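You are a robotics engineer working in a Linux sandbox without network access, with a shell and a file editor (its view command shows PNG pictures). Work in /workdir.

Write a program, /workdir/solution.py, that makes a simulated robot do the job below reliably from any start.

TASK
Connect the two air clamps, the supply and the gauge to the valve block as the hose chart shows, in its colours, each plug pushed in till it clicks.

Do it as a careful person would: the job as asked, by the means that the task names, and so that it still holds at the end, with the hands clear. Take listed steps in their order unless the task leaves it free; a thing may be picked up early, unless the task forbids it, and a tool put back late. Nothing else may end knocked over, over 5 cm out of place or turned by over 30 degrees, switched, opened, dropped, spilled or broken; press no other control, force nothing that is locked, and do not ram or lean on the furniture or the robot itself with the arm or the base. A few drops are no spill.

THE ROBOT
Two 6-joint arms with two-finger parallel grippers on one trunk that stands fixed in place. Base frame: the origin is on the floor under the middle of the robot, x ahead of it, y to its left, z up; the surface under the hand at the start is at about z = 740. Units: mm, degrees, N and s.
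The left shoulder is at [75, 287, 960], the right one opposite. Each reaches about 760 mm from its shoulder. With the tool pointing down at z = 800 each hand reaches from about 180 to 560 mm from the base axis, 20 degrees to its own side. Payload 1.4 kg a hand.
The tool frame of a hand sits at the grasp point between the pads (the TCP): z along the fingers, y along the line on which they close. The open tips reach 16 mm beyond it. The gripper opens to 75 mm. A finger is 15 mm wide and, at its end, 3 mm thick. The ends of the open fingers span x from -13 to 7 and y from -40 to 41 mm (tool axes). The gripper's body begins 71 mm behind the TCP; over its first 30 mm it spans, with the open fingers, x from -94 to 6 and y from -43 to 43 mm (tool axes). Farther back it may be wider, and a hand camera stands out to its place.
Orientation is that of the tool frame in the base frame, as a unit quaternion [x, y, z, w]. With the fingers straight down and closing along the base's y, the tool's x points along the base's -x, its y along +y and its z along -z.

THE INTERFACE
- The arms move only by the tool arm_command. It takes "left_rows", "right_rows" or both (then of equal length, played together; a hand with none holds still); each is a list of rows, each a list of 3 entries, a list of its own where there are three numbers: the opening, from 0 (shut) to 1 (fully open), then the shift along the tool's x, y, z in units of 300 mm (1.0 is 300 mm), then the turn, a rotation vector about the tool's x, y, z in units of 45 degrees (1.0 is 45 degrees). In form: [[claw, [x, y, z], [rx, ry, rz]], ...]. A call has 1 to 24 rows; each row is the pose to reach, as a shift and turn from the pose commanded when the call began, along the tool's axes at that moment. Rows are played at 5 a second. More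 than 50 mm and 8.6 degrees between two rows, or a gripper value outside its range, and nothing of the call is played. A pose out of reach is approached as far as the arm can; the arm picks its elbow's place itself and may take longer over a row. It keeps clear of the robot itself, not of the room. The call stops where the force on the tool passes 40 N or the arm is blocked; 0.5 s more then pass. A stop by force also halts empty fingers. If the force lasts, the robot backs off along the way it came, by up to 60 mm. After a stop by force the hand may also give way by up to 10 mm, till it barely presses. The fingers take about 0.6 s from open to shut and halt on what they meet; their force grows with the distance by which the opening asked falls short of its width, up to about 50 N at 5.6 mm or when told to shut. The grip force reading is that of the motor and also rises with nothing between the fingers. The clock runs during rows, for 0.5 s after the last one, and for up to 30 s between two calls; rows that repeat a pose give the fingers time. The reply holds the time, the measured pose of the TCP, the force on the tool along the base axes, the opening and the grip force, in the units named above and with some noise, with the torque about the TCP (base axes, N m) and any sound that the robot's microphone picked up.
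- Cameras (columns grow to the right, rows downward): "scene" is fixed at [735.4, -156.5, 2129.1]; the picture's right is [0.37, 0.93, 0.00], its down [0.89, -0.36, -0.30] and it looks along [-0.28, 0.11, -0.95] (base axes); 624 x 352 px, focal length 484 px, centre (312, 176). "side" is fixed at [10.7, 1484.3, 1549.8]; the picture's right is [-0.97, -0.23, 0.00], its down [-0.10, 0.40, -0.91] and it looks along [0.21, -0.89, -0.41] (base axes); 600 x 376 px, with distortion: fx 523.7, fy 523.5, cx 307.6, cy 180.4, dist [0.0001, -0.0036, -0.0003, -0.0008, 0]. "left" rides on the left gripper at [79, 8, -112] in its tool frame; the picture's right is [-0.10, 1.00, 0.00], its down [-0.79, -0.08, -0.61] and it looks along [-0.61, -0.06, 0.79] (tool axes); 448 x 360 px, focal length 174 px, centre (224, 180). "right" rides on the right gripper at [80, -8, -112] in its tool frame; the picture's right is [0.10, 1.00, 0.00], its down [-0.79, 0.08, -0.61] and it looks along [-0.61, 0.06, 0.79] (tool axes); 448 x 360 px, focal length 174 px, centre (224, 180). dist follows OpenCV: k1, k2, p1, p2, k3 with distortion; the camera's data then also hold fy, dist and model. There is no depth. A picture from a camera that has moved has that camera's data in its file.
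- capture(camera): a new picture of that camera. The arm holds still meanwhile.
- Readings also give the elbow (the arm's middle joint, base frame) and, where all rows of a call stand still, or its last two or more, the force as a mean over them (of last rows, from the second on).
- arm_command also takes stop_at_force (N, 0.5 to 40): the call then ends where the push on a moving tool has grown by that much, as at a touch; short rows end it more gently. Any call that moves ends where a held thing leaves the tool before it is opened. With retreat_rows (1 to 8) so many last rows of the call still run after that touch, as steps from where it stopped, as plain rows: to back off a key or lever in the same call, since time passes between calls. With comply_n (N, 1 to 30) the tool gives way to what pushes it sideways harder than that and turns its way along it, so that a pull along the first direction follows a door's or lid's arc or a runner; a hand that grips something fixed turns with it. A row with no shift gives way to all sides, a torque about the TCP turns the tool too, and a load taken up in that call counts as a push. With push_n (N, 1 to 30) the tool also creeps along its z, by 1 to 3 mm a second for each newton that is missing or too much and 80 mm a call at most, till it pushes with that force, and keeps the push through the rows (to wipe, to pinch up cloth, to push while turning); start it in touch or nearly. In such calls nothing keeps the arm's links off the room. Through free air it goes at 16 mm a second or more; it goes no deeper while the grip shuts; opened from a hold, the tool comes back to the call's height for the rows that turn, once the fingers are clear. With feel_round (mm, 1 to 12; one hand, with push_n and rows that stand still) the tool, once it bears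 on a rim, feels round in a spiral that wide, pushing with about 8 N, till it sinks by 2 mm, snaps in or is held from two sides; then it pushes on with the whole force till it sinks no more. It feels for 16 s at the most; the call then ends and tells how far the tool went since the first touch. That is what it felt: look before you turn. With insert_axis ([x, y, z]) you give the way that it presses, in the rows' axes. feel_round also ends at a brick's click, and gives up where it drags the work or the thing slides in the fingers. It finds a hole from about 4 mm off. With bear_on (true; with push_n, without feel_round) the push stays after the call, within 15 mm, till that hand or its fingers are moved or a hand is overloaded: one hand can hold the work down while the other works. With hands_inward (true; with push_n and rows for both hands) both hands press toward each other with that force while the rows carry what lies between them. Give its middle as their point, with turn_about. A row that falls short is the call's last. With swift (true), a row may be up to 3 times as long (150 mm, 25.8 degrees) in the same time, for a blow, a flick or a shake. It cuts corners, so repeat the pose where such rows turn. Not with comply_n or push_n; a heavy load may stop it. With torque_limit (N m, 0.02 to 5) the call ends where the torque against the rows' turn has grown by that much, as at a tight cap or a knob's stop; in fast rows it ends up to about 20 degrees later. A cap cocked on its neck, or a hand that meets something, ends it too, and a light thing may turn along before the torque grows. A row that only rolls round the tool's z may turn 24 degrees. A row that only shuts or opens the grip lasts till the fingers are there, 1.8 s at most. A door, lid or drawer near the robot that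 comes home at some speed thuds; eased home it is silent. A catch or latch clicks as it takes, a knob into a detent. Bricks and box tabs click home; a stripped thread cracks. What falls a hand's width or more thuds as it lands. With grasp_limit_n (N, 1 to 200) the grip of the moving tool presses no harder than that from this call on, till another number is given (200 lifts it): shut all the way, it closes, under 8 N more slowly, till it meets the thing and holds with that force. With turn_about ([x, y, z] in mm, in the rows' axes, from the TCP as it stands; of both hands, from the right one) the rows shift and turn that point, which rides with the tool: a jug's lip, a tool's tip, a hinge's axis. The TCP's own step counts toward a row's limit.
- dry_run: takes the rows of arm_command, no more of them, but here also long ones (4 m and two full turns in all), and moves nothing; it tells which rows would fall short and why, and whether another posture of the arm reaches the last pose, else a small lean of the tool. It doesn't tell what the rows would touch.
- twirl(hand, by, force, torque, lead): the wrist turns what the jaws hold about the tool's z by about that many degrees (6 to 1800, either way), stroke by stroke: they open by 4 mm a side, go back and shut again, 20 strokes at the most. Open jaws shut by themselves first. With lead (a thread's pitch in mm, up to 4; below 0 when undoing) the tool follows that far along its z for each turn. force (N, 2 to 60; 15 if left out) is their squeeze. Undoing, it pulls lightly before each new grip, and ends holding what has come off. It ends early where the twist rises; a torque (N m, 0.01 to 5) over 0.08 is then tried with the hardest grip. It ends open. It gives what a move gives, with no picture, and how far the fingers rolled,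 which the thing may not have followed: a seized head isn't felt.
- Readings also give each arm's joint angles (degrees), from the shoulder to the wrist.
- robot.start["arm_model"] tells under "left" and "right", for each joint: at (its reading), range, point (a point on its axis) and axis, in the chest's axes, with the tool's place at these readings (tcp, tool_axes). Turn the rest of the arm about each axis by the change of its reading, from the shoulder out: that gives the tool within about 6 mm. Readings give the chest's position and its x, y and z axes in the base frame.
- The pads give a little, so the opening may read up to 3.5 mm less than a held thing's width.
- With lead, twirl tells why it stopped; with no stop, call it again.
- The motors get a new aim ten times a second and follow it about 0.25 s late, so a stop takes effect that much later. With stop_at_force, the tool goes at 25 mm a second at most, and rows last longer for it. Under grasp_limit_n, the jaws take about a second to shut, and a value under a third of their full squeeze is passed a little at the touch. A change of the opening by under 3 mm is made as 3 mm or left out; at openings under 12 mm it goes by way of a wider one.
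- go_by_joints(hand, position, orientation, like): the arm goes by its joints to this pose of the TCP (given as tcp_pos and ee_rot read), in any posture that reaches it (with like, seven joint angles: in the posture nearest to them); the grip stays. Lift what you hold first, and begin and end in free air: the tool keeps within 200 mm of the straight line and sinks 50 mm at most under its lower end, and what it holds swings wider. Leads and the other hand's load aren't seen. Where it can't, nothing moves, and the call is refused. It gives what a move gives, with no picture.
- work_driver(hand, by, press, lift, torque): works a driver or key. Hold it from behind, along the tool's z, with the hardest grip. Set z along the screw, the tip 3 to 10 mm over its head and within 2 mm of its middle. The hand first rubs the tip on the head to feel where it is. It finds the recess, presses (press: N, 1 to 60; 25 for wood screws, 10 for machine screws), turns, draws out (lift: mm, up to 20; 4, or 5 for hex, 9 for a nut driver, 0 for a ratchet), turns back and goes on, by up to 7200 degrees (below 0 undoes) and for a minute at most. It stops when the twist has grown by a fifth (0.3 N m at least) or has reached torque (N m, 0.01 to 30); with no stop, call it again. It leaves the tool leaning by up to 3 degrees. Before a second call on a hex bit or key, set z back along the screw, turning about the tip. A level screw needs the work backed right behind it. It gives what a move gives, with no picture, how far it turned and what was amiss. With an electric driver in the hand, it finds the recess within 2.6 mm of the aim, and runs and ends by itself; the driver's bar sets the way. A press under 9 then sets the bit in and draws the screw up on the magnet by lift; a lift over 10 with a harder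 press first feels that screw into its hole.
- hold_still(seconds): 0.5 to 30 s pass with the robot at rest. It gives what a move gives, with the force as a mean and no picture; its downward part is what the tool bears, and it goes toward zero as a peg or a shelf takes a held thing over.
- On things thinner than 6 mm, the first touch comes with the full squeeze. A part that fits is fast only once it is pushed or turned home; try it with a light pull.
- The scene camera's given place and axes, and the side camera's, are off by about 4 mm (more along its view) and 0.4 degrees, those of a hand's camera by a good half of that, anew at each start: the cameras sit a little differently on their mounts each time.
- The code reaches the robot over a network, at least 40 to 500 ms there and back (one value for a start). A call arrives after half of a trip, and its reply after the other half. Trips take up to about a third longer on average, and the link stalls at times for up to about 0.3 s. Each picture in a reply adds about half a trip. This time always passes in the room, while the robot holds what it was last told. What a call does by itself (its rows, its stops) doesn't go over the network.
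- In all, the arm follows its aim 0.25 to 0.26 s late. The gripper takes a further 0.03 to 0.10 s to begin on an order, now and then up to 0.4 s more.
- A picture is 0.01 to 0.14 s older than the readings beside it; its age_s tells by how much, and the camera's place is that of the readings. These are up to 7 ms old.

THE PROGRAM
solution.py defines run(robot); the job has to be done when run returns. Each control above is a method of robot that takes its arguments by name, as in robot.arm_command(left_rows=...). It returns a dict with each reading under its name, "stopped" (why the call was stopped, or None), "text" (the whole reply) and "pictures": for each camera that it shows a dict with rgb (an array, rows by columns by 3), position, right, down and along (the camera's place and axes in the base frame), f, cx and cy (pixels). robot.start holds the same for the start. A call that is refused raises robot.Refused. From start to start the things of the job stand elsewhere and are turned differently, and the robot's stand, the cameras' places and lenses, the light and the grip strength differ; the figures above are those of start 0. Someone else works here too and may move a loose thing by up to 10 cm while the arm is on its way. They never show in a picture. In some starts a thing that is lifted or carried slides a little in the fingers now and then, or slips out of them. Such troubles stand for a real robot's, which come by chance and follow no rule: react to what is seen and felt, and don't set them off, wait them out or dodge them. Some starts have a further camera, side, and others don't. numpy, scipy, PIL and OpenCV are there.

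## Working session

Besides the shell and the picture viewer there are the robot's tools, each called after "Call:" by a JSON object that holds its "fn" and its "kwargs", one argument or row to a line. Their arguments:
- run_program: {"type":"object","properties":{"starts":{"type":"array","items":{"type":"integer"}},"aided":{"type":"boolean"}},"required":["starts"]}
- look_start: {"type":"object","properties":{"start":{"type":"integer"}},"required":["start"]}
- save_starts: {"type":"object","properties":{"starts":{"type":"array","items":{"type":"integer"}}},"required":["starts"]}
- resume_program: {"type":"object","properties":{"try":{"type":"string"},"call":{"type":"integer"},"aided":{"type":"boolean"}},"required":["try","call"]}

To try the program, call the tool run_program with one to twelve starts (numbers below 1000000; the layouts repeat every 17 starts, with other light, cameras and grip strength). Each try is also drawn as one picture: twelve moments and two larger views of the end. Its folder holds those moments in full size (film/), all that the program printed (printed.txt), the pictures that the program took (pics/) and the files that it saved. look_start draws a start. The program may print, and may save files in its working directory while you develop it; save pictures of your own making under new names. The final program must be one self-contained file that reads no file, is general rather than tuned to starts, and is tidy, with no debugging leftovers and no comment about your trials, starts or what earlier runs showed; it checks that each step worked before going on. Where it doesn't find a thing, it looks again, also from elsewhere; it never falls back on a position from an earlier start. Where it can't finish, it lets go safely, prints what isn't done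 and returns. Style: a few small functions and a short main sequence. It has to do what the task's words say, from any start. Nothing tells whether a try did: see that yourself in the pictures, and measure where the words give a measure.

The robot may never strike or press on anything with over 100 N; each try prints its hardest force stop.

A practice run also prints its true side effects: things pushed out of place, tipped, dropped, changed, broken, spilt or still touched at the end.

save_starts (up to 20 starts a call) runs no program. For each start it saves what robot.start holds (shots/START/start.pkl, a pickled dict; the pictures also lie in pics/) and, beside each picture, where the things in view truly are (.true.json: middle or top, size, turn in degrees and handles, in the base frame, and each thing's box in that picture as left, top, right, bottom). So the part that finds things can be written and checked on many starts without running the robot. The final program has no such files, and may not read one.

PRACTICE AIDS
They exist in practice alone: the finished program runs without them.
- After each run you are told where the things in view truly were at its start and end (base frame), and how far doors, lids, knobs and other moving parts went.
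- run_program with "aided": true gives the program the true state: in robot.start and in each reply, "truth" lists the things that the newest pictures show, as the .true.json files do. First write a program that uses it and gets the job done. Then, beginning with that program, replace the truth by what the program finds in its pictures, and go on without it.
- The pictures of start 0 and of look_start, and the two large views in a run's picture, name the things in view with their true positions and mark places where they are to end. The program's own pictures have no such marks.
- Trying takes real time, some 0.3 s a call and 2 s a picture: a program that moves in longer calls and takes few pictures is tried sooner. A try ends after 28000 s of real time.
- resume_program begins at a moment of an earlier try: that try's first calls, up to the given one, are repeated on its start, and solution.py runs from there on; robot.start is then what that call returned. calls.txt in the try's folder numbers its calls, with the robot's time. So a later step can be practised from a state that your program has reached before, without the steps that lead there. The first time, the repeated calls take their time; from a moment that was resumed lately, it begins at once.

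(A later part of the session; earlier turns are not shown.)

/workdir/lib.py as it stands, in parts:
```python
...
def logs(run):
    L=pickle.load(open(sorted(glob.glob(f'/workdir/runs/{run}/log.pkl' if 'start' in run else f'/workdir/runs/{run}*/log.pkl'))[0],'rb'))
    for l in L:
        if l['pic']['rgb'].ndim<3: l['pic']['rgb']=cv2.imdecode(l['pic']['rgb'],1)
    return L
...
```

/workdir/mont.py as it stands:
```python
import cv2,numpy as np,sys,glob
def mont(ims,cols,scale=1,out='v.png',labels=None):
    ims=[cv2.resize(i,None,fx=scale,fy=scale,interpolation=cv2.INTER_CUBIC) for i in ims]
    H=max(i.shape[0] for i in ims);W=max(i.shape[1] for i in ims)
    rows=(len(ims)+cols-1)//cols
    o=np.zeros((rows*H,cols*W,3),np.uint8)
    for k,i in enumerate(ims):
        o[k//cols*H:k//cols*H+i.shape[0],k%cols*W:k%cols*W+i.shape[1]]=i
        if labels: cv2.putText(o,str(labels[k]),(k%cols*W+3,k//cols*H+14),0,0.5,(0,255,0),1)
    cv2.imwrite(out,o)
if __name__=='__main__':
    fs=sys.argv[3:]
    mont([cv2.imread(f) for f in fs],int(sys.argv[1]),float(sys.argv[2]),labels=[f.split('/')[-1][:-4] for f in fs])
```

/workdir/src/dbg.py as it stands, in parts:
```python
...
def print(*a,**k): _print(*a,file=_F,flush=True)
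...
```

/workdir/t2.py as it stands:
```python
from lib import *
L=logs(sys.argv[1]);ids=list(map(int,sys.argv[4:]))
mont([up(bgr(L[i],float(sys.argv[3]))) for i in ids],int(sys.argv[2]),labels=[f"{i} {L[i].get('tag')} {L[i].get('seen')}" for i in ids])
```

Call:
{"fn": "run_program", "kwargs": {
  "starts": [18,19,22,23,24,25,26,28,29,31,32]
}}

```text
start 18: the program ran to its end; ended at 928 s after 583 calls; force stops 0; side effects: none; picture: runs/054_start18/film.png
truly, at the start (base frame, mm): yellow clamp hose middle [247.0, 288.0, 744.0]; yellow hose plug middle [354.0, 349.0, 747.0], turned -83.0 degrees; yellow hose plug middle [365.0, 254.0, 747.0], turned -83.0 degrees; blue clamp hose middle [327.0, 181.0, 744.0]; blue hose plug middle [442.0, 223.0, 747.0], turned -93.0 degrees; blue hose plug middle [437.0, 127.0, 747.0], turned -93.0 degrees; red clamp hose middle [262.0, 101.0, 746.0]; red hose plug middle [369.0, 163.0, 748.0], turned -81.0 degrees; red hose plug middle [379.0, 66.0, 747.0], turned -84.0 degrees; red clamp hose middle [249.0, 36.0, 746.0]; red hose plug middle [352.0, 102.0, 747.0], turned -79.0 degrees; red hose plug middle [368.0, 9.0, 747.0], turned -81.0 degrees; blue clamp hose middle [313.0, -124.0, 746.0]; blue hose plug middle [429.0, -99.0, 747.0], turned -102.0 degrees; blue hose plug middle [421.0, -179.0, 747.0], turned -95.0 degrees; white clamp hose middle [305.0, -174.0, 744.0]
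truly, at the end (base frame, mm): yellow clamp hose middle [374.0, 277.0, 774.0]; yellow hose plug middle [474.0, 395.0, 785.0], turned -89.0 degrees; yellow hose plug middle [474.0, 160.0, 785.0], turned -91.0 degrees; blue clamp hose middle [374.0, 183.0, 766.0]; blue hose plug middle [474.0, 292.0, 785.0], turned -89.0 degrees; blue hose plug middle [474.0, 72.0, 785.0], turned -91.0 degrees; red clamp hose middle [364.0, 182.0, 768.0]; red hose plug middle [474.0, 248.0, 785.0], turned -90.0 degrees; red hose plug middle [474.0, 116.0, 785.0], turned -90.0 degrees; red clamp hose middle [373.0, -89.0, 770.0]; red hose plug middle [473.0, 27.0, 785.0], turned -88.0 degrees; red hose plug middle [474.0, -192.0, 785.0], turned -90.0 degrees; blue clamp hose middle [364.0, -83.0, 767.0]; blue hose plug middle [474.0, -16.0, 784.0], turned -89.0 degrees; blue hose plug middle [474.0, -148.0, 785.0], turned -90.0 degrees; white clamp hose middle [374.0, -177.0, 774.0]
FILLED 12

start 19: the program ran to its end; ended at 1037 s after 479 calls; force stops 1, the hardest at 40 N; side effects: none; picture: runs/054_start19/film.png
truly, at the start (base frame, mm): yellow clamp hose middle [321.0, 307.0, 746.0]; yellow hose plug middle [386.0, 410.0, 747.0], turned -55.0 degrees; yellow hose plug middle [439.0, 336.0, 747.0], turned -52.0 degrees; blue clamp hose middle [260.0, 247.0, 744.0]; blue hose plug middle [381.0, 251.0, 748.0], turned -112.0 degrees; blue hose plug middle [349.0, 160.0, 747.0], turned -112.0 degrees; red clamp hose middle [257.0, -43.0, 746.0]; red hose plug middle [360.0, 15.0, 747.0], turned -83.0 degrees; red hose plug middle [376.0, -66.0, 748.0], turned -80.0 degrees; red clamp hose middle [337.0, -81.0, 744.0]; red hose plug middle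 [449.0, -30.0, 747.0], turned -89.0 degrees; red hose plug middle [451.0, -126.0, 747.0], turned -89.0 degrees; blue clamp hose middle [275.0, -258.0, 744.0]; blue hose plug middle [348.0, -159.0, 747.0], turned -60.0 degrees; blue hose plug middle [397.0, -242.0, 747.0], turned -60.0 degrees; white clamp hose middle [317.0, -392.0, 744.0]
truly, at the end (base frame, mm): yellow clamp hose middle [384.0, 217.0, 776.0]; yellow hose plug middle [474.0, 344.0, 785.0], turned -87.0 degrees; yellow hose plug middle [474.0, 111.0, 785.0], turned -93.0 degrees; blue clamp hose middle [381.0, 128.0, 768.0]; blue hose plug middle [474.0, 241.0, 785.0], turned -88.0 degrees; blue hose plug middle [474.0, 22.0, 785.0], turned -92.0 degrees; red clamp hose middle [368.0, 112.0, 769.0]; red hose plug middle [474.0, 198.0, 785.0], turned -90.0 degrees; red hose plug middle [474.0, 66.0, 785.0], turned -90.0 degrees; red clamp hose middle [373.0, -132.0, 767.0]; red hose plug middle [474.0, -23.0, 785.0], turned -88.0 degrees; red hose plug middle [474.0, -241.0, 785.0], turned -92.0 degrees; blue clamp hose middle [364.0, -131.0, 769.0]; blue hose plug middle [474.0, -66.0, 785.0], turned -90.0 degrees; blue hose plug middle [474.0, -198.0, 785.0], turned -90.0 degrees; white clamp hose middle [374.0, -227.0, 774.0]
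FILLED 12

start 22: the program ran to its end; ended at 941 s after 522 calls; force stops 0; side effects: none; picture: runs/054_start22/film.png
truly, at the start (base frame, mm): yellow clamp hose middle [294.0, 291.0, 744.0]; yellow hose plug middle [372.0, 385.0, 747.0], turned -63.0 degrees; yellow hose plug middle [416.0, 300.0, 747.0], turned -63.0 degrees; blue clamp hose middle [297.0, 151.0, 746.0]; blue hose plug middle [422.0, 161.0, 747.0], turned -110.0 degrees; blue hose plug middle [376.0, 48.0, 748.0], turned -122.0 degrees; red clamp hose middle [317.0, 55.0, 744.0]; red hose plug middle [424.0, 113.0, 747.0], turned -87.0 degrees; red hose plug middle [435.0, 13.0, 747.0], turned -87.0 degrees; red clamp hose middle [315.0, -52.0, 744.0]; red hose plug middle [436.0, -26.0, 747.0], turned -100.0 degrees; red hose plug middle [415.0, -120.0, 747.0], turned -101.0 degrees; blue clamp hose middle [254.0, -197.0, 744.0]; blue hose plug middle [376.0, -183.0, 747.0], turned -106.0 degrees; blue hose plug middle [349.0, -275.0, 747.0], turned -106.0 degrees; white clamp hose middle [365.0, -443.0, 744.0]
truly, at the end (base frame, mm): yellow clamp hose middle [374.0, 226.0, 774.0]; yellow hose plug middle [474.0, 344.0, 785.0], turned -88.0 degrees; yellow hose plug middle [474.0, 110.0, 785.0], turned -90.0 degrees; blue clamp hose middle [373.0, 132.0, 770.0]; blue hose plug middle [474.0, 241.0, 785.0], turned -89.0 degrees; blue hose plug middle [474.0, 22.0, 785.0], turned -90.0 degrees; red clamp hose middle [364.0, 132.0, 767.0]; red hose plug middle [474.0, 198.0, 785.0], turned -90.0 degrees; red hose plug middle [474.0, 66.0, 785.0], turned -90.0 degrees; red clamp hose middle [373.0, -133.0, 769.0]; red hose plug middle [474.0, -23.0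, 785.0], turned -89.0 degrees; red hose plug middle [474.0, -242.0, 785.0], turned -91.0 degrees; blue clamp hose middle [364.0, -131.0, 766.0]; blue hose plug middle [474.0, -66.0, 785.0], turned -90.0 degrees; blue hose plug middle [474.0, -198.0, 785.0], turned -90.0 degrees; white clamp hose middle [375.0, -227.0, 774.0]
FILLED 12

start 23: the program ran to its end; ended at 851 s after 506 calls; force stops 1, the hardest at 40 N; side effects: none; picture: runs/054_start23/film.png
truly, at the start (base frame, mm): yellow clamp hose middle [396.0, 488.0, 744.0]; yellow hose plug middle [510.0, 534.0, 747.0], turned -91.0 degrees; yellow hose plug middle [508.0, 438.0, 747.0], turned -91.0 degrees; blue clamp hose middle [375.0, 332.0, 744.0]; blue hose plug middle [491.0, 372.0, 747.0], turned -94.0 degrees; blue hose plug middle [484.0, 276.0, 747.0], turned -94.0 degrees; red clamp hose middle [360.0, 79.0, 744.0]; red hose plug middle [456.0, 153.0, 747.0], turned -78.0 degrees; red hose plug middle [485.0, 43.0, 747.0], turned -86.0 degrees; red clamp hose middle [352.0, 64.0, 746.0]; red hose plug middle [471.0, 63.0, 747.0], turned -113.0 degrees; red hose plug middle [449.0, -1.0, 747.0], turned -100.0 degrees; blue clamp hose middle [366.0, -103.0, 746.0]; blue hose plug middle [474.0, -47.0, 747.0], turned -83.0 degrees; blue hose plug middle [480.0, -120.0, 748.0], turned -75.0 degrees; white clamp hose middle [356.0, -178.0, 746.0]
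truly, at the end (base frame, mm): yellow clamp hose middle [425.0, 327.0, 772.0]; yellow hose plug middle [524.0, 445.0, 785.0], turned -89.0 degrees; yellow hose plug middle [524.0, 210.0, 785.0], turned -91.0 degrees; blue clamp hose middle [423.0, 231.0, 768.0]; blue hose plug middle [524.0, 342.0, 785.0], turned -89.0 degrees; blue hose plug middle [524.0, 122.0, 785.0], turned -90.0 degrees; red clamp hose middle [415.0, 233.0, 765.0]; red hose plug middle [524.0, 298.0, 784.0], turned -90.0 degrees; red hose plug middle [524.0, 166.0, 785.0], turned -90.0 degrees; red clamp hose middle [423.0, -35.0, 767.0]; red hose plug middle [524.0, 77.0, 785.0], turned -88.0 degrees; red hose plug middle [524.0, -142.0, 784.0], turned -91.0 degrees; blue clamp hose middle [423.0, -32.0, 764.0]; blue hose plug middle [524.0, 34.0, 785.0], turned -90.0 degrees; blue hose plug middle [524.0, -98.0, 785.0], turned -91.0 degrees; white clamp hose middle [429.0, -123.0, 774.0]
FILLED 12

start 24: the program ran to its end; ended at 1410 s after 825 calls; force stops 0; side effects: none; picture: runs/054_start24/film.png
truly, at the start (base frame, mm): yellow clamp hose middle [384.0, 438.0, 744.0]; yellow hose plug middle [459.0, 535.0, 747.0], turned -61.0 degrees; yellow hose plug middle [506.0, 452.0, 747.0], turned -61.0 degrees; blue clamp hose middle [320.0, 217.0, 744.0]; blue hose plug middle [428.0, 275.0, 747.0], turned -85.0 degrees; blue hose plug middle [436.0, 179.0, 747.0], turned -85.0 degrees; red clamp hose middle [363.0, 161.0, 746.0]; red hose plug middle [464.0, 231.0, 747.0], turned -77.0 degrees; red hose plug middle [483.0, 139.0, 747.0], turned -78.0 degrees; red clamp hose middle [350.0, 7.0, 744.0]; red hose plug middle [453.0, 75.0, 747.0],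 turned -80.0 degrees; red hose plug middle [470.0, -20.0, 747.0], turned -80.0 degrees; blue clamp hose middle [326.0, -154.0, 744.0]; blue hose plug middle [397.0, -54.0, 747.0], turned -58.0 degrees; blue hose plug middle [447.0, -135.0, 747.0], turned -58.0 degrees; white clamp hose middle [380.0, -290.0, 744.0]
truly, at the end (base frame, mm): yellow clamp hose middle [425.0, 327.0, 775.0]; yellow hose plug middle [524.0, 444.0, 785.0], turned -89.0 degrees; yellow hose plug middle [524.0, 210.0, 785.0], turned -90.0 degrees; blue clamp hose middle [423.0, 233.0, 767.0]; blue hose plug middle [524.0, 342.0, 785.0], turned -89.0 degrees; blue hose plug middle [524.0, 122.0, 784.0], turned -91.0 degrees; red clamp hose middle [413.0, 232.0, 768.0]; red hose plug middle [523.0, 298.0, 785.0], turned -90.0 degrees; red hose plug middle [524.0, 166.0, 785.0], turned -90.0 degrees; red clamp hose middle [420.0, -41.0, 767.0]; red hose plug middle [517.0, 75.0, 785.0], turned -83.0 degrees; red hose plug middle [524.0, -142.0, 785.0], turned -91.0 degrees; blue clamp hose middle [343.0, -116.0, 744.0]; blue hose plug middle [431.0, 4.0, 747.0], turned -56.0 degrees; blue hose plug middle [462.0, -197.0, 748.0], turned -100.0 degrees; white clamp hose middle [380.0, -290.0, 744.0]
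FILLED 7

start 25: the program ran to its end; ended at 765 s after 442 calls; force stops 1, the hardest at 40 N; side effects: none; picture: runs/054_start25/film.png
truly, at the start (base frame, mm): yellow clamp hose middle [334.0, 288.0, 744.0]; yellow hose plug middle [456.0, 303.0, 747.0], turned -106.0 degrees; yellow hose plug middle [429.0, 210.0, 747.0], turned -106.0 degrees; blue clamp hose middle [342.0, 31.0, 744.0]; blue hose plug middle [460.0, 65.0, 747.0], turned -97.0 degrees; blue hose plug middle [448.0, -31.0, 747.0], turned -97.0 degrees; red clamp hose middle [320.0, -6.0, 746.0]; red hose plug middle [441.0, 18.0, 747.0], turned -101.0 degrees; red hose plug middle [421.0, -75.0, 747.0], turned -102.0 degrees; red clamp hose middle [287.0, -203.0, 744.0]; red hose plug middle [382.0, -125.0, 747.0], turned -74.0 degrees; red hose plug middle [409.0, -217.0, 747.0], turned -73.0 degrees; blue clamp hose middle [284.0, -320.0, 744.0]; blue hose plug middle [397.0, -271.0, 747.0], turned -89.0 degrees; blue hose plug middle [398.0, -367.0, 747.0], turned -89.0 degrees; white clamp hose middle [236.0, -456.0, 744.0]
truly, at the end (base frame, mm): yellow clamp hose middle [374.0, 127.0, 774.0]; yellow hose plug middle [474.0, 245.0, 785.0], turned -89.0 degrees; yellow hose plug middle [474.0, 11.0, 785.0], turned -92.0 degrees; blue clamp hose middle [373.0, 32.0, 768.0]; blue hose plug middle [474.0, 141.0, 785.0], turned -89.0 degrees; blue hose plug middle [473.0, -78.0, 784.0], turned -91.0 degrees; red clamp hose middle [364.0, 34.0, 766.0]; red hose plug middle [474.0, 98.0, 785.0], turned -90.0 degrees; red hose plug middle [474.0, -34.0, 785.0], turned -92.0 degrees; red clamp hose middle [372.0, -233.0, 769.0]; red hose plug middle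 [474.0, -123.0, 785.0], turned -88.0 degrees; red hose plug middle [474.0, -342.0, 785.0], turned -92.0 degrees; blue clamp hose middle [364.0, -231.0, 766.0]; blue hose plug middle [474.0, -166.0, 785.0], turned -90.0 degrees; blue hose plug middle [474.0, -298.0, 785.0], turned -90.0 degrees; white clamp hose middle [374.0, -327.0, 774.0]
FILLED 12

start 26: the program ran to its end; ended at 936 s after 533 calls; force stops 1, the hardest at 40 N; side effects: none; picture: runs/054_start26/film.png
truly, at the start (base frame, mm): yellow clamp hose middle [299.0, 291.0, 744.0]; yellow hose plug middle [422.0, 286.0, 747.0], turned -115.0 degrees; yellow hose plug middle [381.0, 199.0, 747.0], turned -115.0 degrees; blue clamp hose middle [281.0, 53.0, 744.0]; blue hose plug middle [367.0, 141.0, 747.0], turned -67.0 degrees; blue hose plug middle [404.0, 53.0, 747.0], turned -67.0 degrees; red clamp hose middle [361.0, -59.0, 744.0]; red hose plug middle [465.0, 7.0, 747.0], turned -81.0 degrees; red hose plug middle [481.0, -88.0, 747.0], turned -81.0 degrees; red clamp hose middle [327.0, -114.0, 749.0]; red hose plug middle [437.0, -53.0, 747.0], turned -82.0 degrees; red hose plug middle [442.0, -150.0, 749.0], turned -83.0 degrees; blue clamp hose middle [363.0, -179.0, 744.0]; blue hose plug middle [485.0, -197.0, 747.0], turned -122.0 degrees; blue hose plug middle [434.0, -279.0, 747.0], turned -122.0 degrees; white clamp hose middle [389.0, -453.0, 744.0]
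truly, at the end (base frame, mm): yellow clamp hose middle [424.0, 127.0, 773.0]; yellow hose plug middle [524.0, 244.0, 785.0], turned -89.0 degrees; yellow hose plug middle [524.0, 10.0, 785.0], turned -91.0 degrees; blue clamp hose middle [423.0, 31.0, 768.0]; blue hose plug middle [524.0, 141.0, 785.0], turned -89.0 degrees; blue hose plug middle [524.0, -78.0, 785.0], turned -91.0 degrees; red clamp hose middle [414.0, 33.0, 765.0]; red hose plug middle [524.0, 98.0, 785.0], turned -89.0 degrees; red hose plug middle [524.0, -34.0, 784.0], turned -89.0 degrees; red clamp hose middle [422.0, -232.0, 771.0]; red hose plug middle [524.0, -122.0, 785.0], turned -89.0 degrees; red hose plug middle [524.0, -342.0, 785.0], turned -91.0 degrees; blue clamp hose middle [415.0, -233.0, 764.0]; blue hose plug middle [524.0, -166.0, 785.0], turned -90.0 degrees; blue hose plug middle [524.0, -298.0, 785.0], turned -90.0 degrees; white clamp hose middle [425.0, -327.0, 775.0]
FILLED 12

start 28: the program ran to its end; ended at 868 s after 531 calls; force stops 0; side effects: none; picture: runs/054_start28/film.png
truly, at the start (base frame, mm): yellow clamp hose middle [398.0, 509.0, 744.0]; yellow hose plug middle [521.0, 513.0, 747.0], turned -111.0 degrees; yellow hose plug middle [487.0, 423.0, 747.0], turned -111.0 degrees; blue clamp hose middle [258.0, 247.0, 743.0]; blue hose plug middle [380.0, 256.0, 747.0], turned -109.0 degrees; blue hose plug middle [349.0, 165.0, 747.0], turned -109.0 degrees; red clamp hose middle [371.0, 77.0, 746.0]; red hose plug middle [496.0, 122.0, 747.0], turned -93.0 degrees; red hose plug middle [460.0, -24.0, 747.0], turned -117.0 degrees; red clamp hose middle [358.0, 90.0, 744.0]; red hose plug middle [448.0, 170.0,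 747.0], turned -74.0 degrees; red hose plug middle [482.0, 83.0, 747.0], turned -70.0 degrees; blue clamp hose middle [309.0, -109.0, 744.0]; blue hose plug middle [422.0, -62.0, 747.0], turned -90.0 degrees; blue hose plug middle [422.0, -158.0, 747.0], turned -90.0 degrees; white clamp hose middle [364.0, -348.0, 744.0]
truly, at the end (base frame, mm): yellow clamp hose middle [424.0, 327.0, 773.0]; yellow hose plug middle [524.0, 445.0, 785.0], turned -89.0 degrees; yellow hose plug middle [524.0, 210.0, 785.0], turned -91.0 degrees; blue clamp hose middle [423.0, 233.0, 769.0]; blue hose plug middle [524.0, 342.0, 785.0], turned -89.0 degrees; blue hose plug middle [524.0, 122.0, 785.0], turned -91.0 degrees; red clamp hose middle [423.0, -32.0, 769.0]; red hose plug middle [524.0, 77.0, 785.0], turned -88.0 degrees; red hose plug middle [524.0, -141.0, 785.0], turned -92.0 degrees; red clamp hose middle [414.0, 233.0, 766.0]; red hose plug middle [524.0, 298.0, 785.0], turned -90.0 degrees; red hose plug middle [524.0, 166.0, 785.0], turned -90.0 degrees; blue clamp hose middle [414.0, -30.0, 767.0]; blue hose plug middle [524.0, 34.0, 785.0], turned -90.0 degrees; blue hose plug middle [524.0, -98.0, 785.0], turned -91.0 degrees; white clamp hose middle [425.0, -127.0, 774.0]
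FILLED 12

start 29: the program ran to its end; ended at 890 s after 514 calls; force stops 0; side effects: none; picture: runs/054_start29/film.png
truly, at the start (base frame, mm): yellow clamp hose middle [261.0, 276.0, 744.0]; yellow hose plug middle [351.0, 360.0, 747.0], turned -70.0 degrees; yellow hose plug middle [384.0, 269.0, 747.0], turned -70.0 degrees; blue clamp hose middle [282.0, 43.0, 744.0]; blue hose plug middle [390.0, 102.0, 747.0], turned -84.0 degrees; blue hose plug middle [399.0, 7.0, 747.0], turned -84.0 degrees; red clamp hose middle [325.0, 6.0, 746.0]; red hose plug middle [435.0, 60.0, 747.0], turned -87.0 degrees; red hose plug middle [440.0, -36.0, 747.0], turned -87.0 degrees; red clamp hose middle [281.0, -116.0, 744.0]; red hose plug middle [385.0, -81.0, 747.0], turned -93.0 degrees; red hose plug middle [394.0, -103.0, 747.0], turned -64.0 degrees; blue clamp hose middle [243.0, -264.0, 744.0]; blue hose plug middle [357.0, -227.0, 747.0], turned -96.0 degrees; blue hose plug middle [353.0, -316.0, 747.0], turned -93.0 degrees; white clamp hose middle [313.0, -429.0, 744.0]
truly, at the end (base frame, mm): yellow clamp hose middle [374.0, 177.0, 775.0]; yellow hose plug middle [474.0, 294.0, 785.0], turned -89.0 degrees; yellow hose plug middle [474.0, 60.0, 785.0], turned -91.0 degrees; blue clamp hose middle [373.0, 82.0, 768.0]; blue hose plug middle [474.0, 192.0, 785.0], turned -89.0 degrees; blue hose plug middle [474.0, -28.0, 784.0], turned -91.0 degrees; red clamp hose middle [364.0, 82.0, 766.0]; red hose plug middle [474.0, 148.0, 785.0], turned -90.0 degrees; red hose plug middle [474.0, 16.0, 785.0], turned -90.0 degrees; red clamp hose middle [373.0, -183.0, 769.0]; red hose plug middle [474.0, -73.0, 785.0], turned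 -89.0 degrees; red hose plug middle [474.0, -292.0, 785.0], turned -91.0 degrees; blue clamp hose middle [364.0, -180.0, 767.0]; blue hose plug middle [474.0, -116.0, 785.0], turned -90.0 degrees; blue hose plug middle [474.0, -248.0, 785.0], turned -91.0 degrees; white clamp hose middle [375.0, -277.0, 774.0]
FILLED 12

start 31: the program ran to its end; ended at 876 s after 515 calls; force stops 1, the hardest at 40 N; side effects: none; picture: runs/054_start31/film.png
truly, at the start (base frame, mm): yellow clamp hose middle [249.0, 417.0, 744.0]; yellow hose plug middle [372.0, 415.0, 747.0], turned -114.0 degrees; yellow hose plug middle [333.0, 327.0, 747.0], turned -114.0 degrees; blue clamp hose middle [267.0, 204.0, 744.0]; blue hose plug middle [380.0, 253.0, 747.0], turned -90.0 degrees; blue hose plug middle [380.0, 157.0, 747.0], turned -90.0 degrees; red clamp hose middle [320.0, 53.0, 744.0]; red hose plug middle [423.0, 117.0, 747.0], turned -84.0 degrees; red hose plug middle [440.0, 19.0, 747.0], turned -83.0 degrees; red clamp hose middle [296.0, 27.0, 746.0]; red hose plug middle [417.0, 37.0, 747.0], turned -107.0 degrees; red hose plug middle [395.0, -32.0, 747.0], turned -97.0 degrees; blue clamp hose middle [329.0, -193.0, 744.0]; blue hose plug middle [441.0, -142.0, 747.0], turned -88.0 degrees; blue hose plug middle [444.0, -238.0, 747.0], turned -88.0 degrees; white clamp hose middle [340.0, -342.0, 744.0]
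truly, at the end (base frame, mm): yellow clamp hose middle [374.0, 227.0, 775.0]; yellow hose plug middle [474.0, 345.0, 785.0], turned -89.0 degrees; yellow hose plug middle [474.0, 110.0, 785.0], turned -91.0 degrees; blue clamp hose middle [373.0, 132.0, 770.0]; blue hose plug middle [474.0, 242.0, 785.0], turned -89.0 degrees; blue hose plug middle [474.0, 23.0, 785.0], turned -91.0 degrees; red clamp hose middle [364.0, 133.0, 768.0]; red hose plug middle [474.0, 198.0, 785.0], turned -90.0 degrees; red hose plug middle [474.0, 66.0, 785.0], turned -90.0 degrees; red clamp hose middle [373.0, -132.0, 769.0]; red hose plug middle [474.0, -22.0, 785.0], turned -89.0 degrees; red hose plug middle [474.0, -241.0, 785.0], turned -91.0 degrees; blue clamp hose middle [365.0, -131.0, 766.0]; blue hose plug middle [474.0, -66.0, 785.0], turned -90.0 degrees; blue hose plug middle [474.0, -198.0, 785.0], turned -90.0 degrees; white clamp hose middle [374.0, -227.0, 774.0]
FILLED 12

start 32: the program ran to its end; ended at 1071 s after 600 calls; force stops 1, the hardest at 40 N; side effects: none; picture: runs/054_start32/film.png
truly, at the start (base frame, mm): yellow clamp hose middle [285.0, 492.0, 744.0]; yellow hose plug middle [404.0, 523.0, 747.0], turned -98.0 degrees; yellow hose plug middle [390.0, 428.0, 747.0], turned -98.0 degrees; blue clamp hose middle [256.0, 377.0, 744.0]; blue hose plug middle [374.0, 345.0, 747.0], turned -128.0 degrees; blue hose plug middle [314.0, 270.0, 747.0], turned -128.0 degrees; red clamp hose middle [347.0, 164.0, 744.0]; red hose plug middle [458.0, 216.0, 747.0], turned -88.0 degrees; red hose plug middle [461.0, 120.0, 747.0], turned -88.0 degrees; red clamp hose middle [261.0, 87.0, 746.0]; red hose plug middle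 [362.0, 157.0, 748.0], turned -78.0 degrees; red hose plug middle [381.0, 58.0, 747.0], turned -81.0 degrees; blue clamp hose middle [302.0, -166.0, 744.0]; blue hose plug middle [366.0, -62.0, 747.0], turned -54.0 degrees; blue hose plug middle [422.0, -140.0, 747.0], turned -54.0 degrees; white clamp hose middle [257.0, -316.0, 744.0]
truly, at the end (base frame, mm): yellow clamp hose middle [375.0, 327.0, 771.0]; yellow hose plug middle [474.0, 445.0, 784.0], turned -89.0 degrees; yellow hose plug middle [474.0, 210.0, 785.0], turned -91.0 degrees; blue clamp hose middle [373.0, 230.0, 767.0]; blue hose plug middle [474.0, 341.0, 785.0], turned -89.0 degrees; blue hose plug middle [474.0, 122.0, 785.0], turned -91.0 degrees; red clamp hose middle [365.0, 232.0, 764.0]; red hose plug middle [474.0, 298.0, 784.0], turned -90.0 degrees; red hose plug middle [474.0, 166.0, 785.0], turned -90.0 degrees; red clamp hose middle [374.0, -25.0, 766.0]; red hose plug middle [474.0, 77.0, 785.0], turned -89.0 degrees; red hose plug middle [472.0, -142.0, 784.0], turned -91.0 degrees; blue clamp hose middle [365.0, -32.0, 763.0]; blue hose plug middle [474.0, 34.0, 785.0], turned -89.0 degrees; blue hose plug middle [474.0, -98.0, 784.0], turned -90.0 degrees; white clamp hose middle [375.0, -128.0, 771.0]
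FILLED 12
```

```bash
cd /workdir; sort -k3 -n load.log | tail -1; python3 sm.py 054_start24 x | cut -c1-330; python3 sm.py 054_start32 x | cut -c1-250
```

```text
19:36:36 0.80 1839
o
[26] R p8 t44 S blue [-90 -237] y32 s0.92 to [-80 -309] -23 pick+ o
[53] R p12 t88 S blue [-133 -148] y27 s0.94 to [-80 -172] 8 pick-20+ 
[79] R p16 t132 C red [-68 -119] y11 s0.87 -> 10 t(2.6,-0.6,-1.0) 13N:9.9 35N:14.9 *35N:25.2 OKo
[114] R p21 t206 
[121] L p24 t222 S red [-53 39] y12 s0.90 to [-110 -9] -14 pick+ 
[148] L p28 t269 C blue [-109 174] y5 s0.92 -> 1 OK
[180] L p33 t333 S red [-118 15] y-48 s0.92 to [-110 -15] -10 pick+ 
[203] L p37 t373 C blue [-87 76] y-35 s0.85 -> 5 OK
[230] L p42 t432 C red [-48 106] y-12 s0.82 -> 2 OK
[259] L p47 t492 C red [-111 3] y-51 s0.93 -> 4 OK
[286] L p52 t551 C yellow [-32 353] y31 s0.81 -> 3 tilt 38 t(4.8,0.2,0.3) 13N:9.5 35N:15.9 *35N:16.5 OK
[322] L p57 t631 C yellow [-106 305] y50 s0.91 -> 0 OK
[349] L p62 t689 o
[357] R p65 t705 C red [-89 -59] y42 s0.62 -> 6 t(6.7,1.4,-0.6) 13N:14.8 o35N:9.1 o35N:8.0 o37N:11.0 o-10N:12.5 h0 NOo
[403] R p71 t806 C red [-95 -18] y54 s0.91 -> 6 t(5.8,0.7,-0.4) 13N:19.5 o-1N:10.8 h t(3.2,2.6,3.5) 13N:-5.0 -1N:-35.3 h t(4.1,1.5,-0.3) 13N:11.1 o35N:11.3 -10N:-28.9 NO
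[452] R p78 t917 S red [19 16] y0 s0.62 to [-80 -32] 50 LOST pick-64FAIL o
[483] R p82 t951 o
[491] R p85 t966 
[506] R p88 t983 o
[514] R p91 t997 S blue [-81 -169] y8 s0.87 to [-110 -85] 50 pick+ o
[542] R p95 t1043 
[557] R p98 t1060 o
[565] R p101 t1075 S red [21 -4] y3 s0.42 to [-80 -28] 50 LOST pick-64FAIL o
[591] R p105 t1107 S red [14 26] y-2 s0.72 to [-80 -28] 50 LOST pick-64FAIL 
[627] R p109 t1143 S red [10 5] y1 s0.68 to [-80 -31] 50 LOST pick-64FAIL o
[653] R p113 t1175 S red [21 0] y4 s0.44 to [-80 -30] 50 LOST pick-64FAIL o
[679] R p117 t1208 S red [14 26] y-2 s0.65 to [-80 -28] 50 LOST pick-64FAIL 
[715] R p121 t1244 S red [18 14] y-2 s0.64 to [-80 -28] 50 LOST pick-20FAIL o
[747] R p125 t1279 S red [12 -7] y4 s0.44 to [-80 -31] 50 LOST pick-42FAIL 
[773] L p129 t1313 C red [6 -50] y12 s0.62 -> 6 LOST pickFAIL 
[786] L p133 t1337 C red [2 -40] y-5 d23 s0.50 -> 6 LOST pickFAIL 
[799] L p137 t1361 C red [5 -65] y10 s0.85 -> 6 LOST pickFAIL 
[812] L p141 t1385 C red [6 -50] y11 s0.81 -> 6 LOST pickFAIL 
Traceback (most recent call last):
TimeoutError
FILLED [0, 1, 2, 3, 4, 5, 10] cpu 141 wall 19:49:06

[25] R p8 t36 S blue [-66 -240] y36 s0.88 to [-80 -312] -20 pick+ 
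[51] R p12 t74 S blue [-119 -160] y18 s0.86 to [-80 -136] 23 pick+ 
[76] R p16 t108 C red [-106 -39] y9 s0.86 -> 10 OK
[107] R p21 t166 
[114] L p24 t179 S red [-26 18] y9 s0.89 to [-110 -30] -18 pick+ 
[140] L p28 t214 C blue [-173 170] y-38 s0.96 -> 5 OK
[172] L p33 t271 C blue [-99 221] y49 s0.90 -> 1 OK
[202] L p38 t328 C red [-102 94] y5 s0.90 -> 2 OK
[234] L p43 t386 C red [-106 -71] y-57 s0.91 -> 4 OK
[263] L p48 t442 C yellow [-98 329] y-8 s0.91 -> 3 OK
[293] L p53 t498 C yellow [-114 317] y56 s0.84 -> 0 OK
[322] L p58 t555 
[329] R p61 t568 C red [-84 50] y68 s0.86 RAISED780 -> 6 pick+ h h t(3.3,-0.7,0.2) 13N:10.8 *F40 35N:19.2 OK
[361] R p67 t632 C blue [-78 -139] y15 s0.86 -> 7 OK
[391] R p72 t686 C blue [-79 -256] y-41 s0.88 -> 9 a(-5,-9) OK
[420] R p77 t744 C white [-151 -324] y26 s0.94 -> 8 OK
[450] R p82 t799 C white [-115 -300] y-51 s0.96 -> 11 pick+ h h t(2.5,0.2,-2.4) 13N:-1.1 -1N:-33.1 h h0 NO
[488] R p90 t876 C white [-32 -216] y-7 s0.58 -> 11 a(-30,-39) pickFAIL 
[504] R p94 t904 S white [-26 -219] y-5 s0.71 to [-80 -267] -24 a(-35,-39) pick-20FAIL 
[524] R p98 t934 C white [-19 -223] y-9 s0.56 -> 11 a(-40,-36) pickFAIL 
[540] R p102 t962 S white [-19 -222] y-7 s0.65 to [-80 -264] -22 a(-40,-36) pick-42+ 
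[565] R p106 t1005 C white [-72 -264] y-29 s0.93 -> 11 OK
[592] R p111 t1056 
[599] L p114 t1067 
FILLED [0, 1, 2, 3, 4, 5, 6, 7, 8, 9, 10, 11] cpu 85 wall 19:46:18
```

```bash
cd /workdir && grep -c pop runs/05[34]*/{dbg,printed}.txt 2>/dev/null | grep -v ':0'; sed -n '/CONNECT white \[-115/,/SURVEY/p' runs/054_start32/dbg.txt | cut -c1-150;  python3 t2.py 054_start32 3 1.1 82 85 86 87 88 89 90 92 93; python3 - <<'E'
from lib import *
for r,ports in (('054_start24',[6]),('054_start23',[6]),('054_start28',[6]),('054_start26',[5]),('052_start4',[5]),('053_start16',[5])):
    for l in logs(r):
        if l.get('tag')=='line_up' and abs(abs(l['tool'][0][1])-22)<12 and (l['tool'][0][1]>0)==(l['side']=='left'): print(r,l['side'],l['reading'][0].round(),l['angles'].round())
E
```

```text
[452] CONNECT white [-115 -300] y-51 d0 s0.96 -> 11 tilt 30
[454]    wob 19 [ 3.7 -2.9  2.0] F [-0.2  1.2 -1.1]
[455]    again white [-116 -300] y-51 d1 s0.96 pic 85
[456]    wob 4 [ 2.4  0.3  7.9] F [ 0.1  1.3  1.1]
[457]    wob 9 [ 1.5  0.9  1.7] F [ 1.8  1.7 -0.3]
[458]    wob 11 [-4.8 -0.8  0.9] F [-0.7 -0.9 -0.1]
[459]    wob 9 [-1.5 -0.0  1.6] F [-0.8 -0.4  2.2]
[459]    aside [ 0  0  0] lean [ 3.4  0.5 -0.9]
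[461]   pick (0, 30.0) True [-123.1 -288.9  759.4] [ -0.3   0.1 -50.7] w13.3 t821
[462]   carry [ -77.0 -349.0  792.3] 792 err [-6.7  2.3 -3.7] w 13.7
[463]    wob 19 [-1.2  1.7 -0.9] F [ 2.2  0.4 -0.4]
[465]   held [17.8  2.2 -8.7] [  0.0 -11.8  -1.3] w 13.7 ports [11] pic 86
[466]    wob 19 [ 1.3 -0.2  2.4] F [-1.0  0.4 -1.2]
[468]   held [18.1  2.1 -9.2] [ -0.0 -12.9  -1.4] w 13.7 ports [11] pic 87
[471]    touch [ 2.5  0.2 -2.4] [-0.7 10.7  1.0] prev [ 2.8 -0.2  2.4] [-2.1  0.0 -1.0]
[472]    push 13 [-1.1  1.6  0.0] [  0.2  13.0   0.8]
[473]    push -1 [-33.1   0.0  -0.9] [  0.1  13.1   1.1]
[474]    wob 19 [ 1.0 -1.2 -0.1] F [ 1.1  0.8  0.1]
[476]   held [16.9  1.9 -8.8] [  0.0 -12.8  -1.2] w 13.7 ports [11] pic 88
[477]    wob 19 [-0.3  0.5  1.0] F [-0.6 -0.2  0.0]
[479]   held None w 13.7 ports [11] pic 89
[479]  insert 11 False
      links white ['P8', -216, 144] [  6.1  40.0  40.0]
[488] SURVEY right pic 90 [0, 1, 2, 3, 4, 5, 6, 7, 8, 9, 10] t876
054_start24 left [470. 126. 787.] [ 25.  35. 108.   9. 101.  23.]
054_start24 right [476.  64. 785.] [ 44.  64.  53.  44. 109.  41.]
054_start24 right [475.  62. 781.] [ 44.  64.  52.  45. 108.  40.]
054_start24 right [476.  64. 785.] [ 44.  64.  53.  44. 109.  41.]
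054_start24 right [478.  65. 785.] [ 44.  64.  52.  44. 109.  40.]
054_start24 right [478.  65. 793.] [ 44.  62.  53.  44. 109.  41.]
054_start23 left [471. 122. 789.] [ 27.  35. 107.  10. 104.  21.]
054_start23 right [480.  75. 790.] [ 45.  62.  57.  39. 111.  46.]
054_start23 right [472.  69. 785.] [ 42.  72.  34.  60. 102.  49.]
054_start23 right [476.  74. 787.] [ 45.  61.  57.  39. 111.  47.]
054_start28 left [476. 125. 792.] [ 26.  35. 107.   9. 104.  23.]
054_start28 right [471.  77. 792.] [ 46.  60.  60.  37. 111.  40.]
054_start26 left [474. -75. 784.] [ 45.  61.  58.  38. 111.  45.]
054_start26 right [ 472. -118.  795.] [ 26.  33. 110.   5. 103.  22.]
054_start26 right [ 470. -118.  794.] [ 26.  33. 110.   5. 102.  22.]
052_start4 left [469. -75. 786.] [ 46.  61.  58.  39. 111.  42.]
052_start4 right [ 472. -126.  790.] [ 27.  35. 106.  10. 105.  19.]
053_start16 left [476.  -4. 776.] [ 39.  58.  66.  40. 107.  36.]
053_start16 right [474. -69. 794.] [ 32.  38. 102.  11. 105.  32.]
053_start16 right [475. -67. 797.] [ 33.  36. 106.   5. 110.  34.]
053_start16 right [473. -73. 793.] [ 32.  38. 102.  11. 105.  32.]
053_start16 right [474. -69. 797.] [ 33.  36. 107.   3. 110.  33.]
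```

View /workdir/v.png

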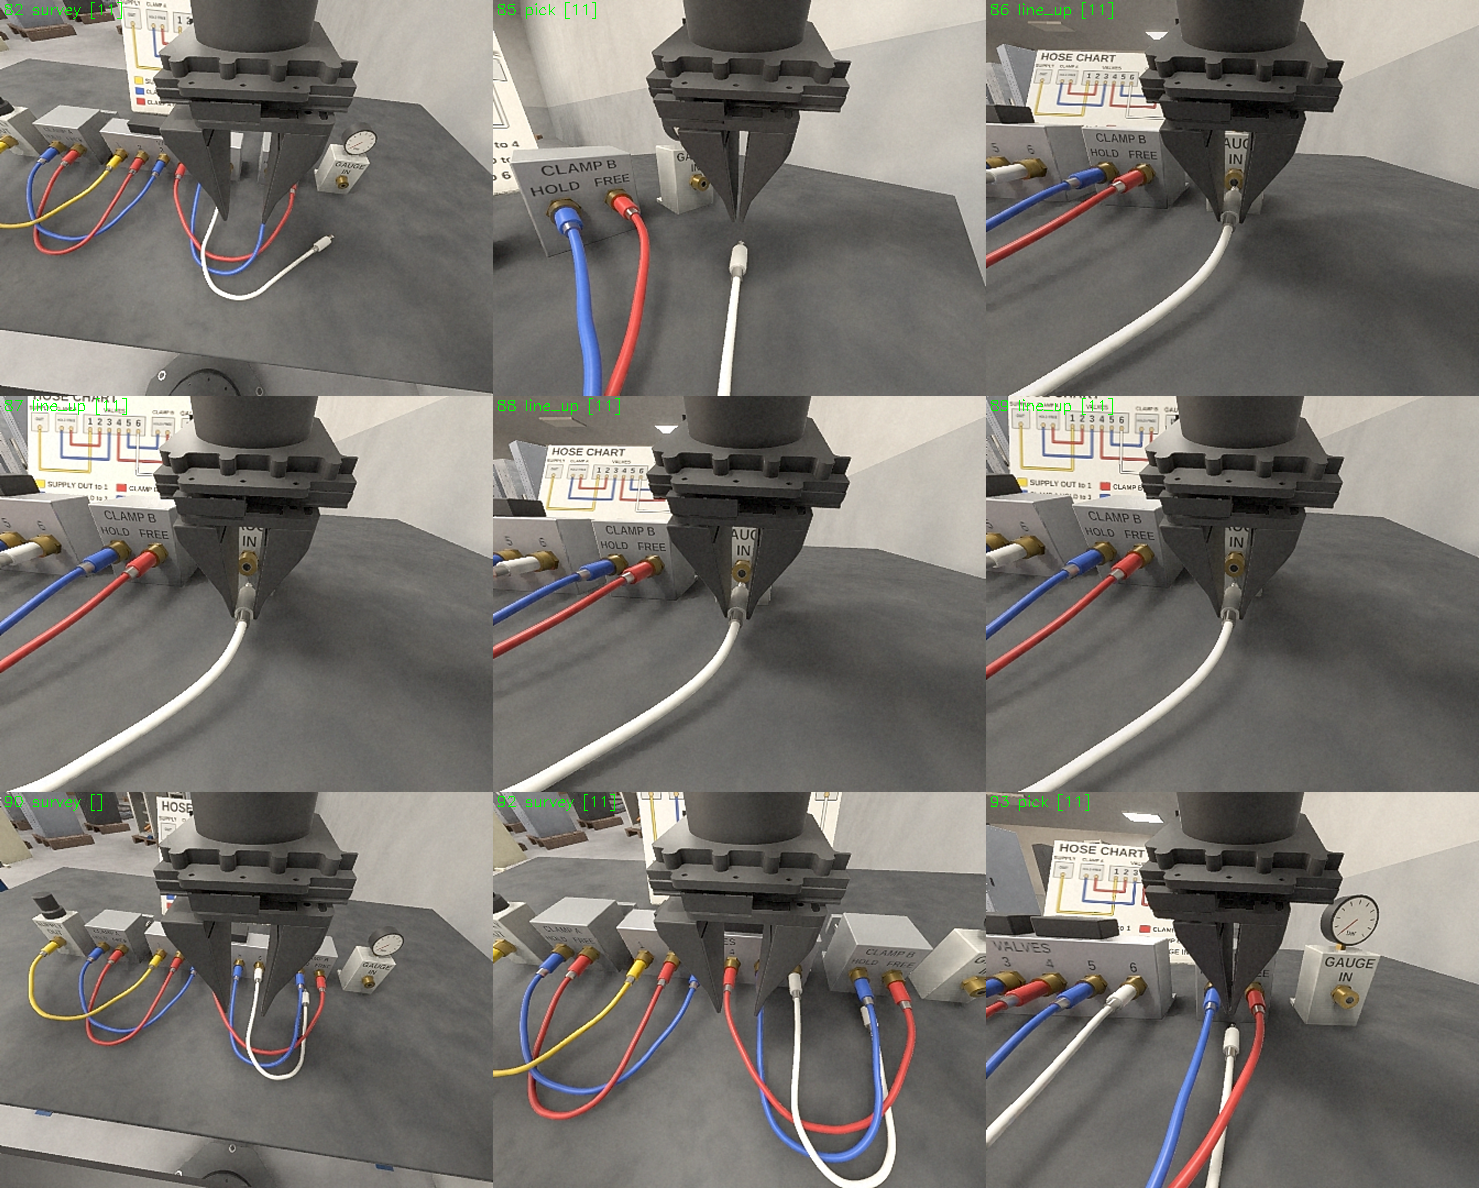

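```bash
cd /workdir && for s in 18 19 22 23 25 26 28 29 31; do echo "== $s"; python3 sm.py 054_start$s x | sed -E 's/t\([^)]*\) 13N:[0-9.]+ 35N:[0-9.]+ \*35N:[0-9.]+ OK/OK/; s/pick\+ h h t\([^)]*\) 13N:[0-9.]+ \*35N:[0-9.]+ OK/hhOK/' | grep -vE '^\[[0-9]+\] [LR] p[0-9]+ t[0-9]+ (C [a-z]+ \[[^]]*\] y-?[0-9]+ s[0-9.]+ -> [0-9]+ OK)?o?$|^o?$|FILLED' | cut -c1-260; done
```

```text
== 18
[25] R p8 t31 S blue [-67 -230] y-6 s0.95 to [-110 -326] -33 pick+ 
[93] L p20 t139 S red [-156 24] y75 d13 s0.71 to [-80 -42] 45 pick+ 
[131] L p24 t173 S yellow [-122 204] y7 s0.86 to [-110 246] 0 pick+ 
[233] L p38 t324 C red [-87 88] y-6 s0.84 -> 2 pick+ h h OK
[269] L p44 t389 C red [-102 29] y-41 s0.62 -> 4 a(-10,-12) t(8.0,-0.3,-1.0) OK
[298] L p49 t444 C yellow [-117 239] y7 s0.88 -> 3 t(8.4,-0.7,-0.9) OK
[397] R p67 t618 S white [-61 -199] y-10 s0.85 to [-80 -103] 40 pick+ 
[484] R p81 t755 C white [-63 -177] y-7 s0.79 -> 11 a(0,6) OK
[518] R p86 t818 S white [-141 -60] y73 d12 s0.77 to [-80 -132] 50 a(-25,6) pick+ 
[543] R p90 t858 C white [-73 -140] y38 d12 s0.89 -> 8 pick+ h h OK
== 19
[25] R p8 t43 S blue [-140 -160] y31 s0.93 to [-80 -94] 20 pick+ 
[50] R p12 t86 S blue [-77 -247] y-7 s0.94 to [-110 -277] -35 pick+ 
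[114] L p24 t214 C blue [-139 162] y-21 s0.90 -> 5 F40 OK
[146] L p29 t281 C blue [-88 260] y48 s0.90 -> 1 pick+ h h OK
[308] R p58 t651 C red [-49 -28] y38 s0.83 -> 6 t(5.2,-1.2,-2.0) 13N:5.2 -1N:-24.2 h t(4.6,-1.3,-0.7) 13N:4.5 -1N:-25.6 h OK
[384] R p70 t824 C blue [-100 -255] y-47 s0.95 -> 9 a(0,-3) OK
[411] R p75 t886 C white [-73 -318] y13 s0.87 -> 8 pick+ h h OK
== 22
[37] R p14 t55 S red [-72 -118] y-10 s0.92 to [-80 -226] 0 pick+ 
[57] R p18 t87 S blue [-111 -182] y-16 s0.94 to [-80 -158] 3 pick+ 
[125] L p30 t199 S red [-52 12] y3 s0.92 to [-110 -24] -14 pick+ 
[249] L p49 t419 C red [-100 8] y-47 s0.93 -> 4 a(0,-3) OK
[345] R p67 t601 C red [-76 -59] y38 s0.87 -> 6 t(8.0,0.7,-0.9) OK
[378] R p72 t667 C blue [-86 -163] y-7 s0.95 -> 7 pick+ h h t(7.2,0.7,-1.1) OK
[446] R p83 t797 C white [-37 -355] y23 s0.92 -> 8 t(7.6,0.4,-0.6) OK
== 23
[34] R p11 t45 S blue [-56 -223] y14 s0.87 to [-110 -313] -28 pick+ 
[99] L p23 t148 S red [-82 53] y18 s0.94 to [-80 95] 22 pick+ 
[212] L p42 t328 C red [-82 -68] y-53 s0.87 -> 4 t(7.3,0.6,-0.4) OK
[306] R p60 t494 C red [-67 56] y65 s0.69 RAISED790 -> 6 pick+ h h0 NOF40 o
[365] R p71 t601 C blue [-70 -149] y4 s0.81 -> 7 t(1.4,1.5,-4.0) 13N:1.4 -1N:-30.0 h OKo
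== 25
[25] R p8 t32 S blue [-90 -268] y1 s0.92 to [-80 -322] -21 pick+ 
[118] L p25 t180 C blue [-42 77] y-22 s0.86 -> 5 t(4.6,-0.3,-0.3) 13N:9.7 *F40 35N:18.8 OK
[149] L p30 t234 C red [-32 116] y-18 s0.82 -> 2 pick+ h h OK
[181] L p36 t290 C red [-73 36] y-31 s0.84 -> 4 a(5,18) OK
[337] R p64 t571 C blue [-91 -260] y-45 s0.93 -> 9 a(-5,-3) t(0.4,2.9,-6.2) 13N:0.6 -1N:-28.0 h OK
== 26
[25] R p8 t33 C red [-95 -49] y8 s0.91 -> 10 pick+ h h OK
[70] L p17 t117 S red [-56 6] y11 s0.90 to [-110 -54] -25 pick+ o
[231] L p41 t399 C yellow [-157 301] y-25 s0.91 -> 3 F40 pickFAIL o
[252] L p45 t430 C yellow [-154 301] y-24 s0.94 -> 3 pick+ SLIP h0 NO
[345] R p63 t593 C red [-74 60] y67 s0.79 RAISED782 -> 6 pick+ h0 NO
== 28
[26] R p8 t32 S red [-41 24] y-2 s0.76 to [-80 -60] 0 pick+ o
[55] R p12 t67 C red [-85 -120] y9 s0.91 -> 10 t(3.4,1.6,-3.2) 13N:3.5 -1N:-28.0 h OKo
[104] L p21 t150 S red [-89 69] y23 s0.95 to [-80 93] 30 pick+ 
[130] L p25 t182 S red [-86 82] y27 s0.91 to [-80 106] 36 pick+ 
[282] L p52 t426 C yellow [-50 325] y-21 s0.87 -> 3 t(4.3,1.0,-0.5) 13N:9.7 35N:12.2 35N:13.9 37N:12.7 -10N:-23.9 h OK
[369] R p66 t587 C red [-75 -51] y40 s0.89 -> 6 t(7.1,-0.2,-0.6) OKo
[430] R p76 t693 C blue [-110 -255] y-49 s0.93 -> 9 a(0,-3) OKo
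[458] R p81 t743 C white [-98 -353] y29 s0.92 -> 8 t(7.0,-0.4,-0.0) OKo
== 29
[25] R p8 t30 S blue [-130 -176] y-6 s0.96 to [-80 -152] 2 pick+ 
[128] L p25 t195 C blue [-83 55] y-36 s0.88 -> 5 pick+ h h t(3.1,-2.0,-1.2) 13N:3.3 -1N:-29.9 h h OK
[208] L p38 t343 C red [-68 34] y-31 s0.89 -> 4 a(0,18) OK
[243] L p43 t412 C yellow [-102 320] y20 s0.93 -> 3 pick+ h0 NO
[269] L p48 t454 C yellow [-112 306] y33 s0.91 -> 0 t(2.8,-3.8,-4.1) 13N:3.0 -1N:-29.9 h OK
[307] L p54 t522 C yellow [-99 124] y-43 s0.92 -> 3 pick+ h h t(9.3,-0.3,0.6) OK
[404] R p73 t692 C blue [-116 -269] y-55 s0.95 -> 9 t(0.1,-0.2,-7.1) 13N:0.3 -1N:-30.1 h OK
== 31
[37] R p14 t54 S red [-92 -30] y-8 s0.88 to [-80 -84] 0 pick+ 
[58] R p18 t88 S blue [-44 -238] y2 s0.91 to [-80 -316] -32 pick+ 
[84] R p22 t124 S red [-68 37] y0 s0.71 to [-80 -17] 0 pick+ 
[108] R p26 t160 C red [-77 -78] y10 s0.83 -> 10 F40 OK
[145] L p34 t226 S red [-46 17] y6 s0.93 to [-110 -7] -6 pick+ 
[292] L p58 t483 C yellow [-154 329] y-24 s0.98 -> 3 tilt 22 OK
```

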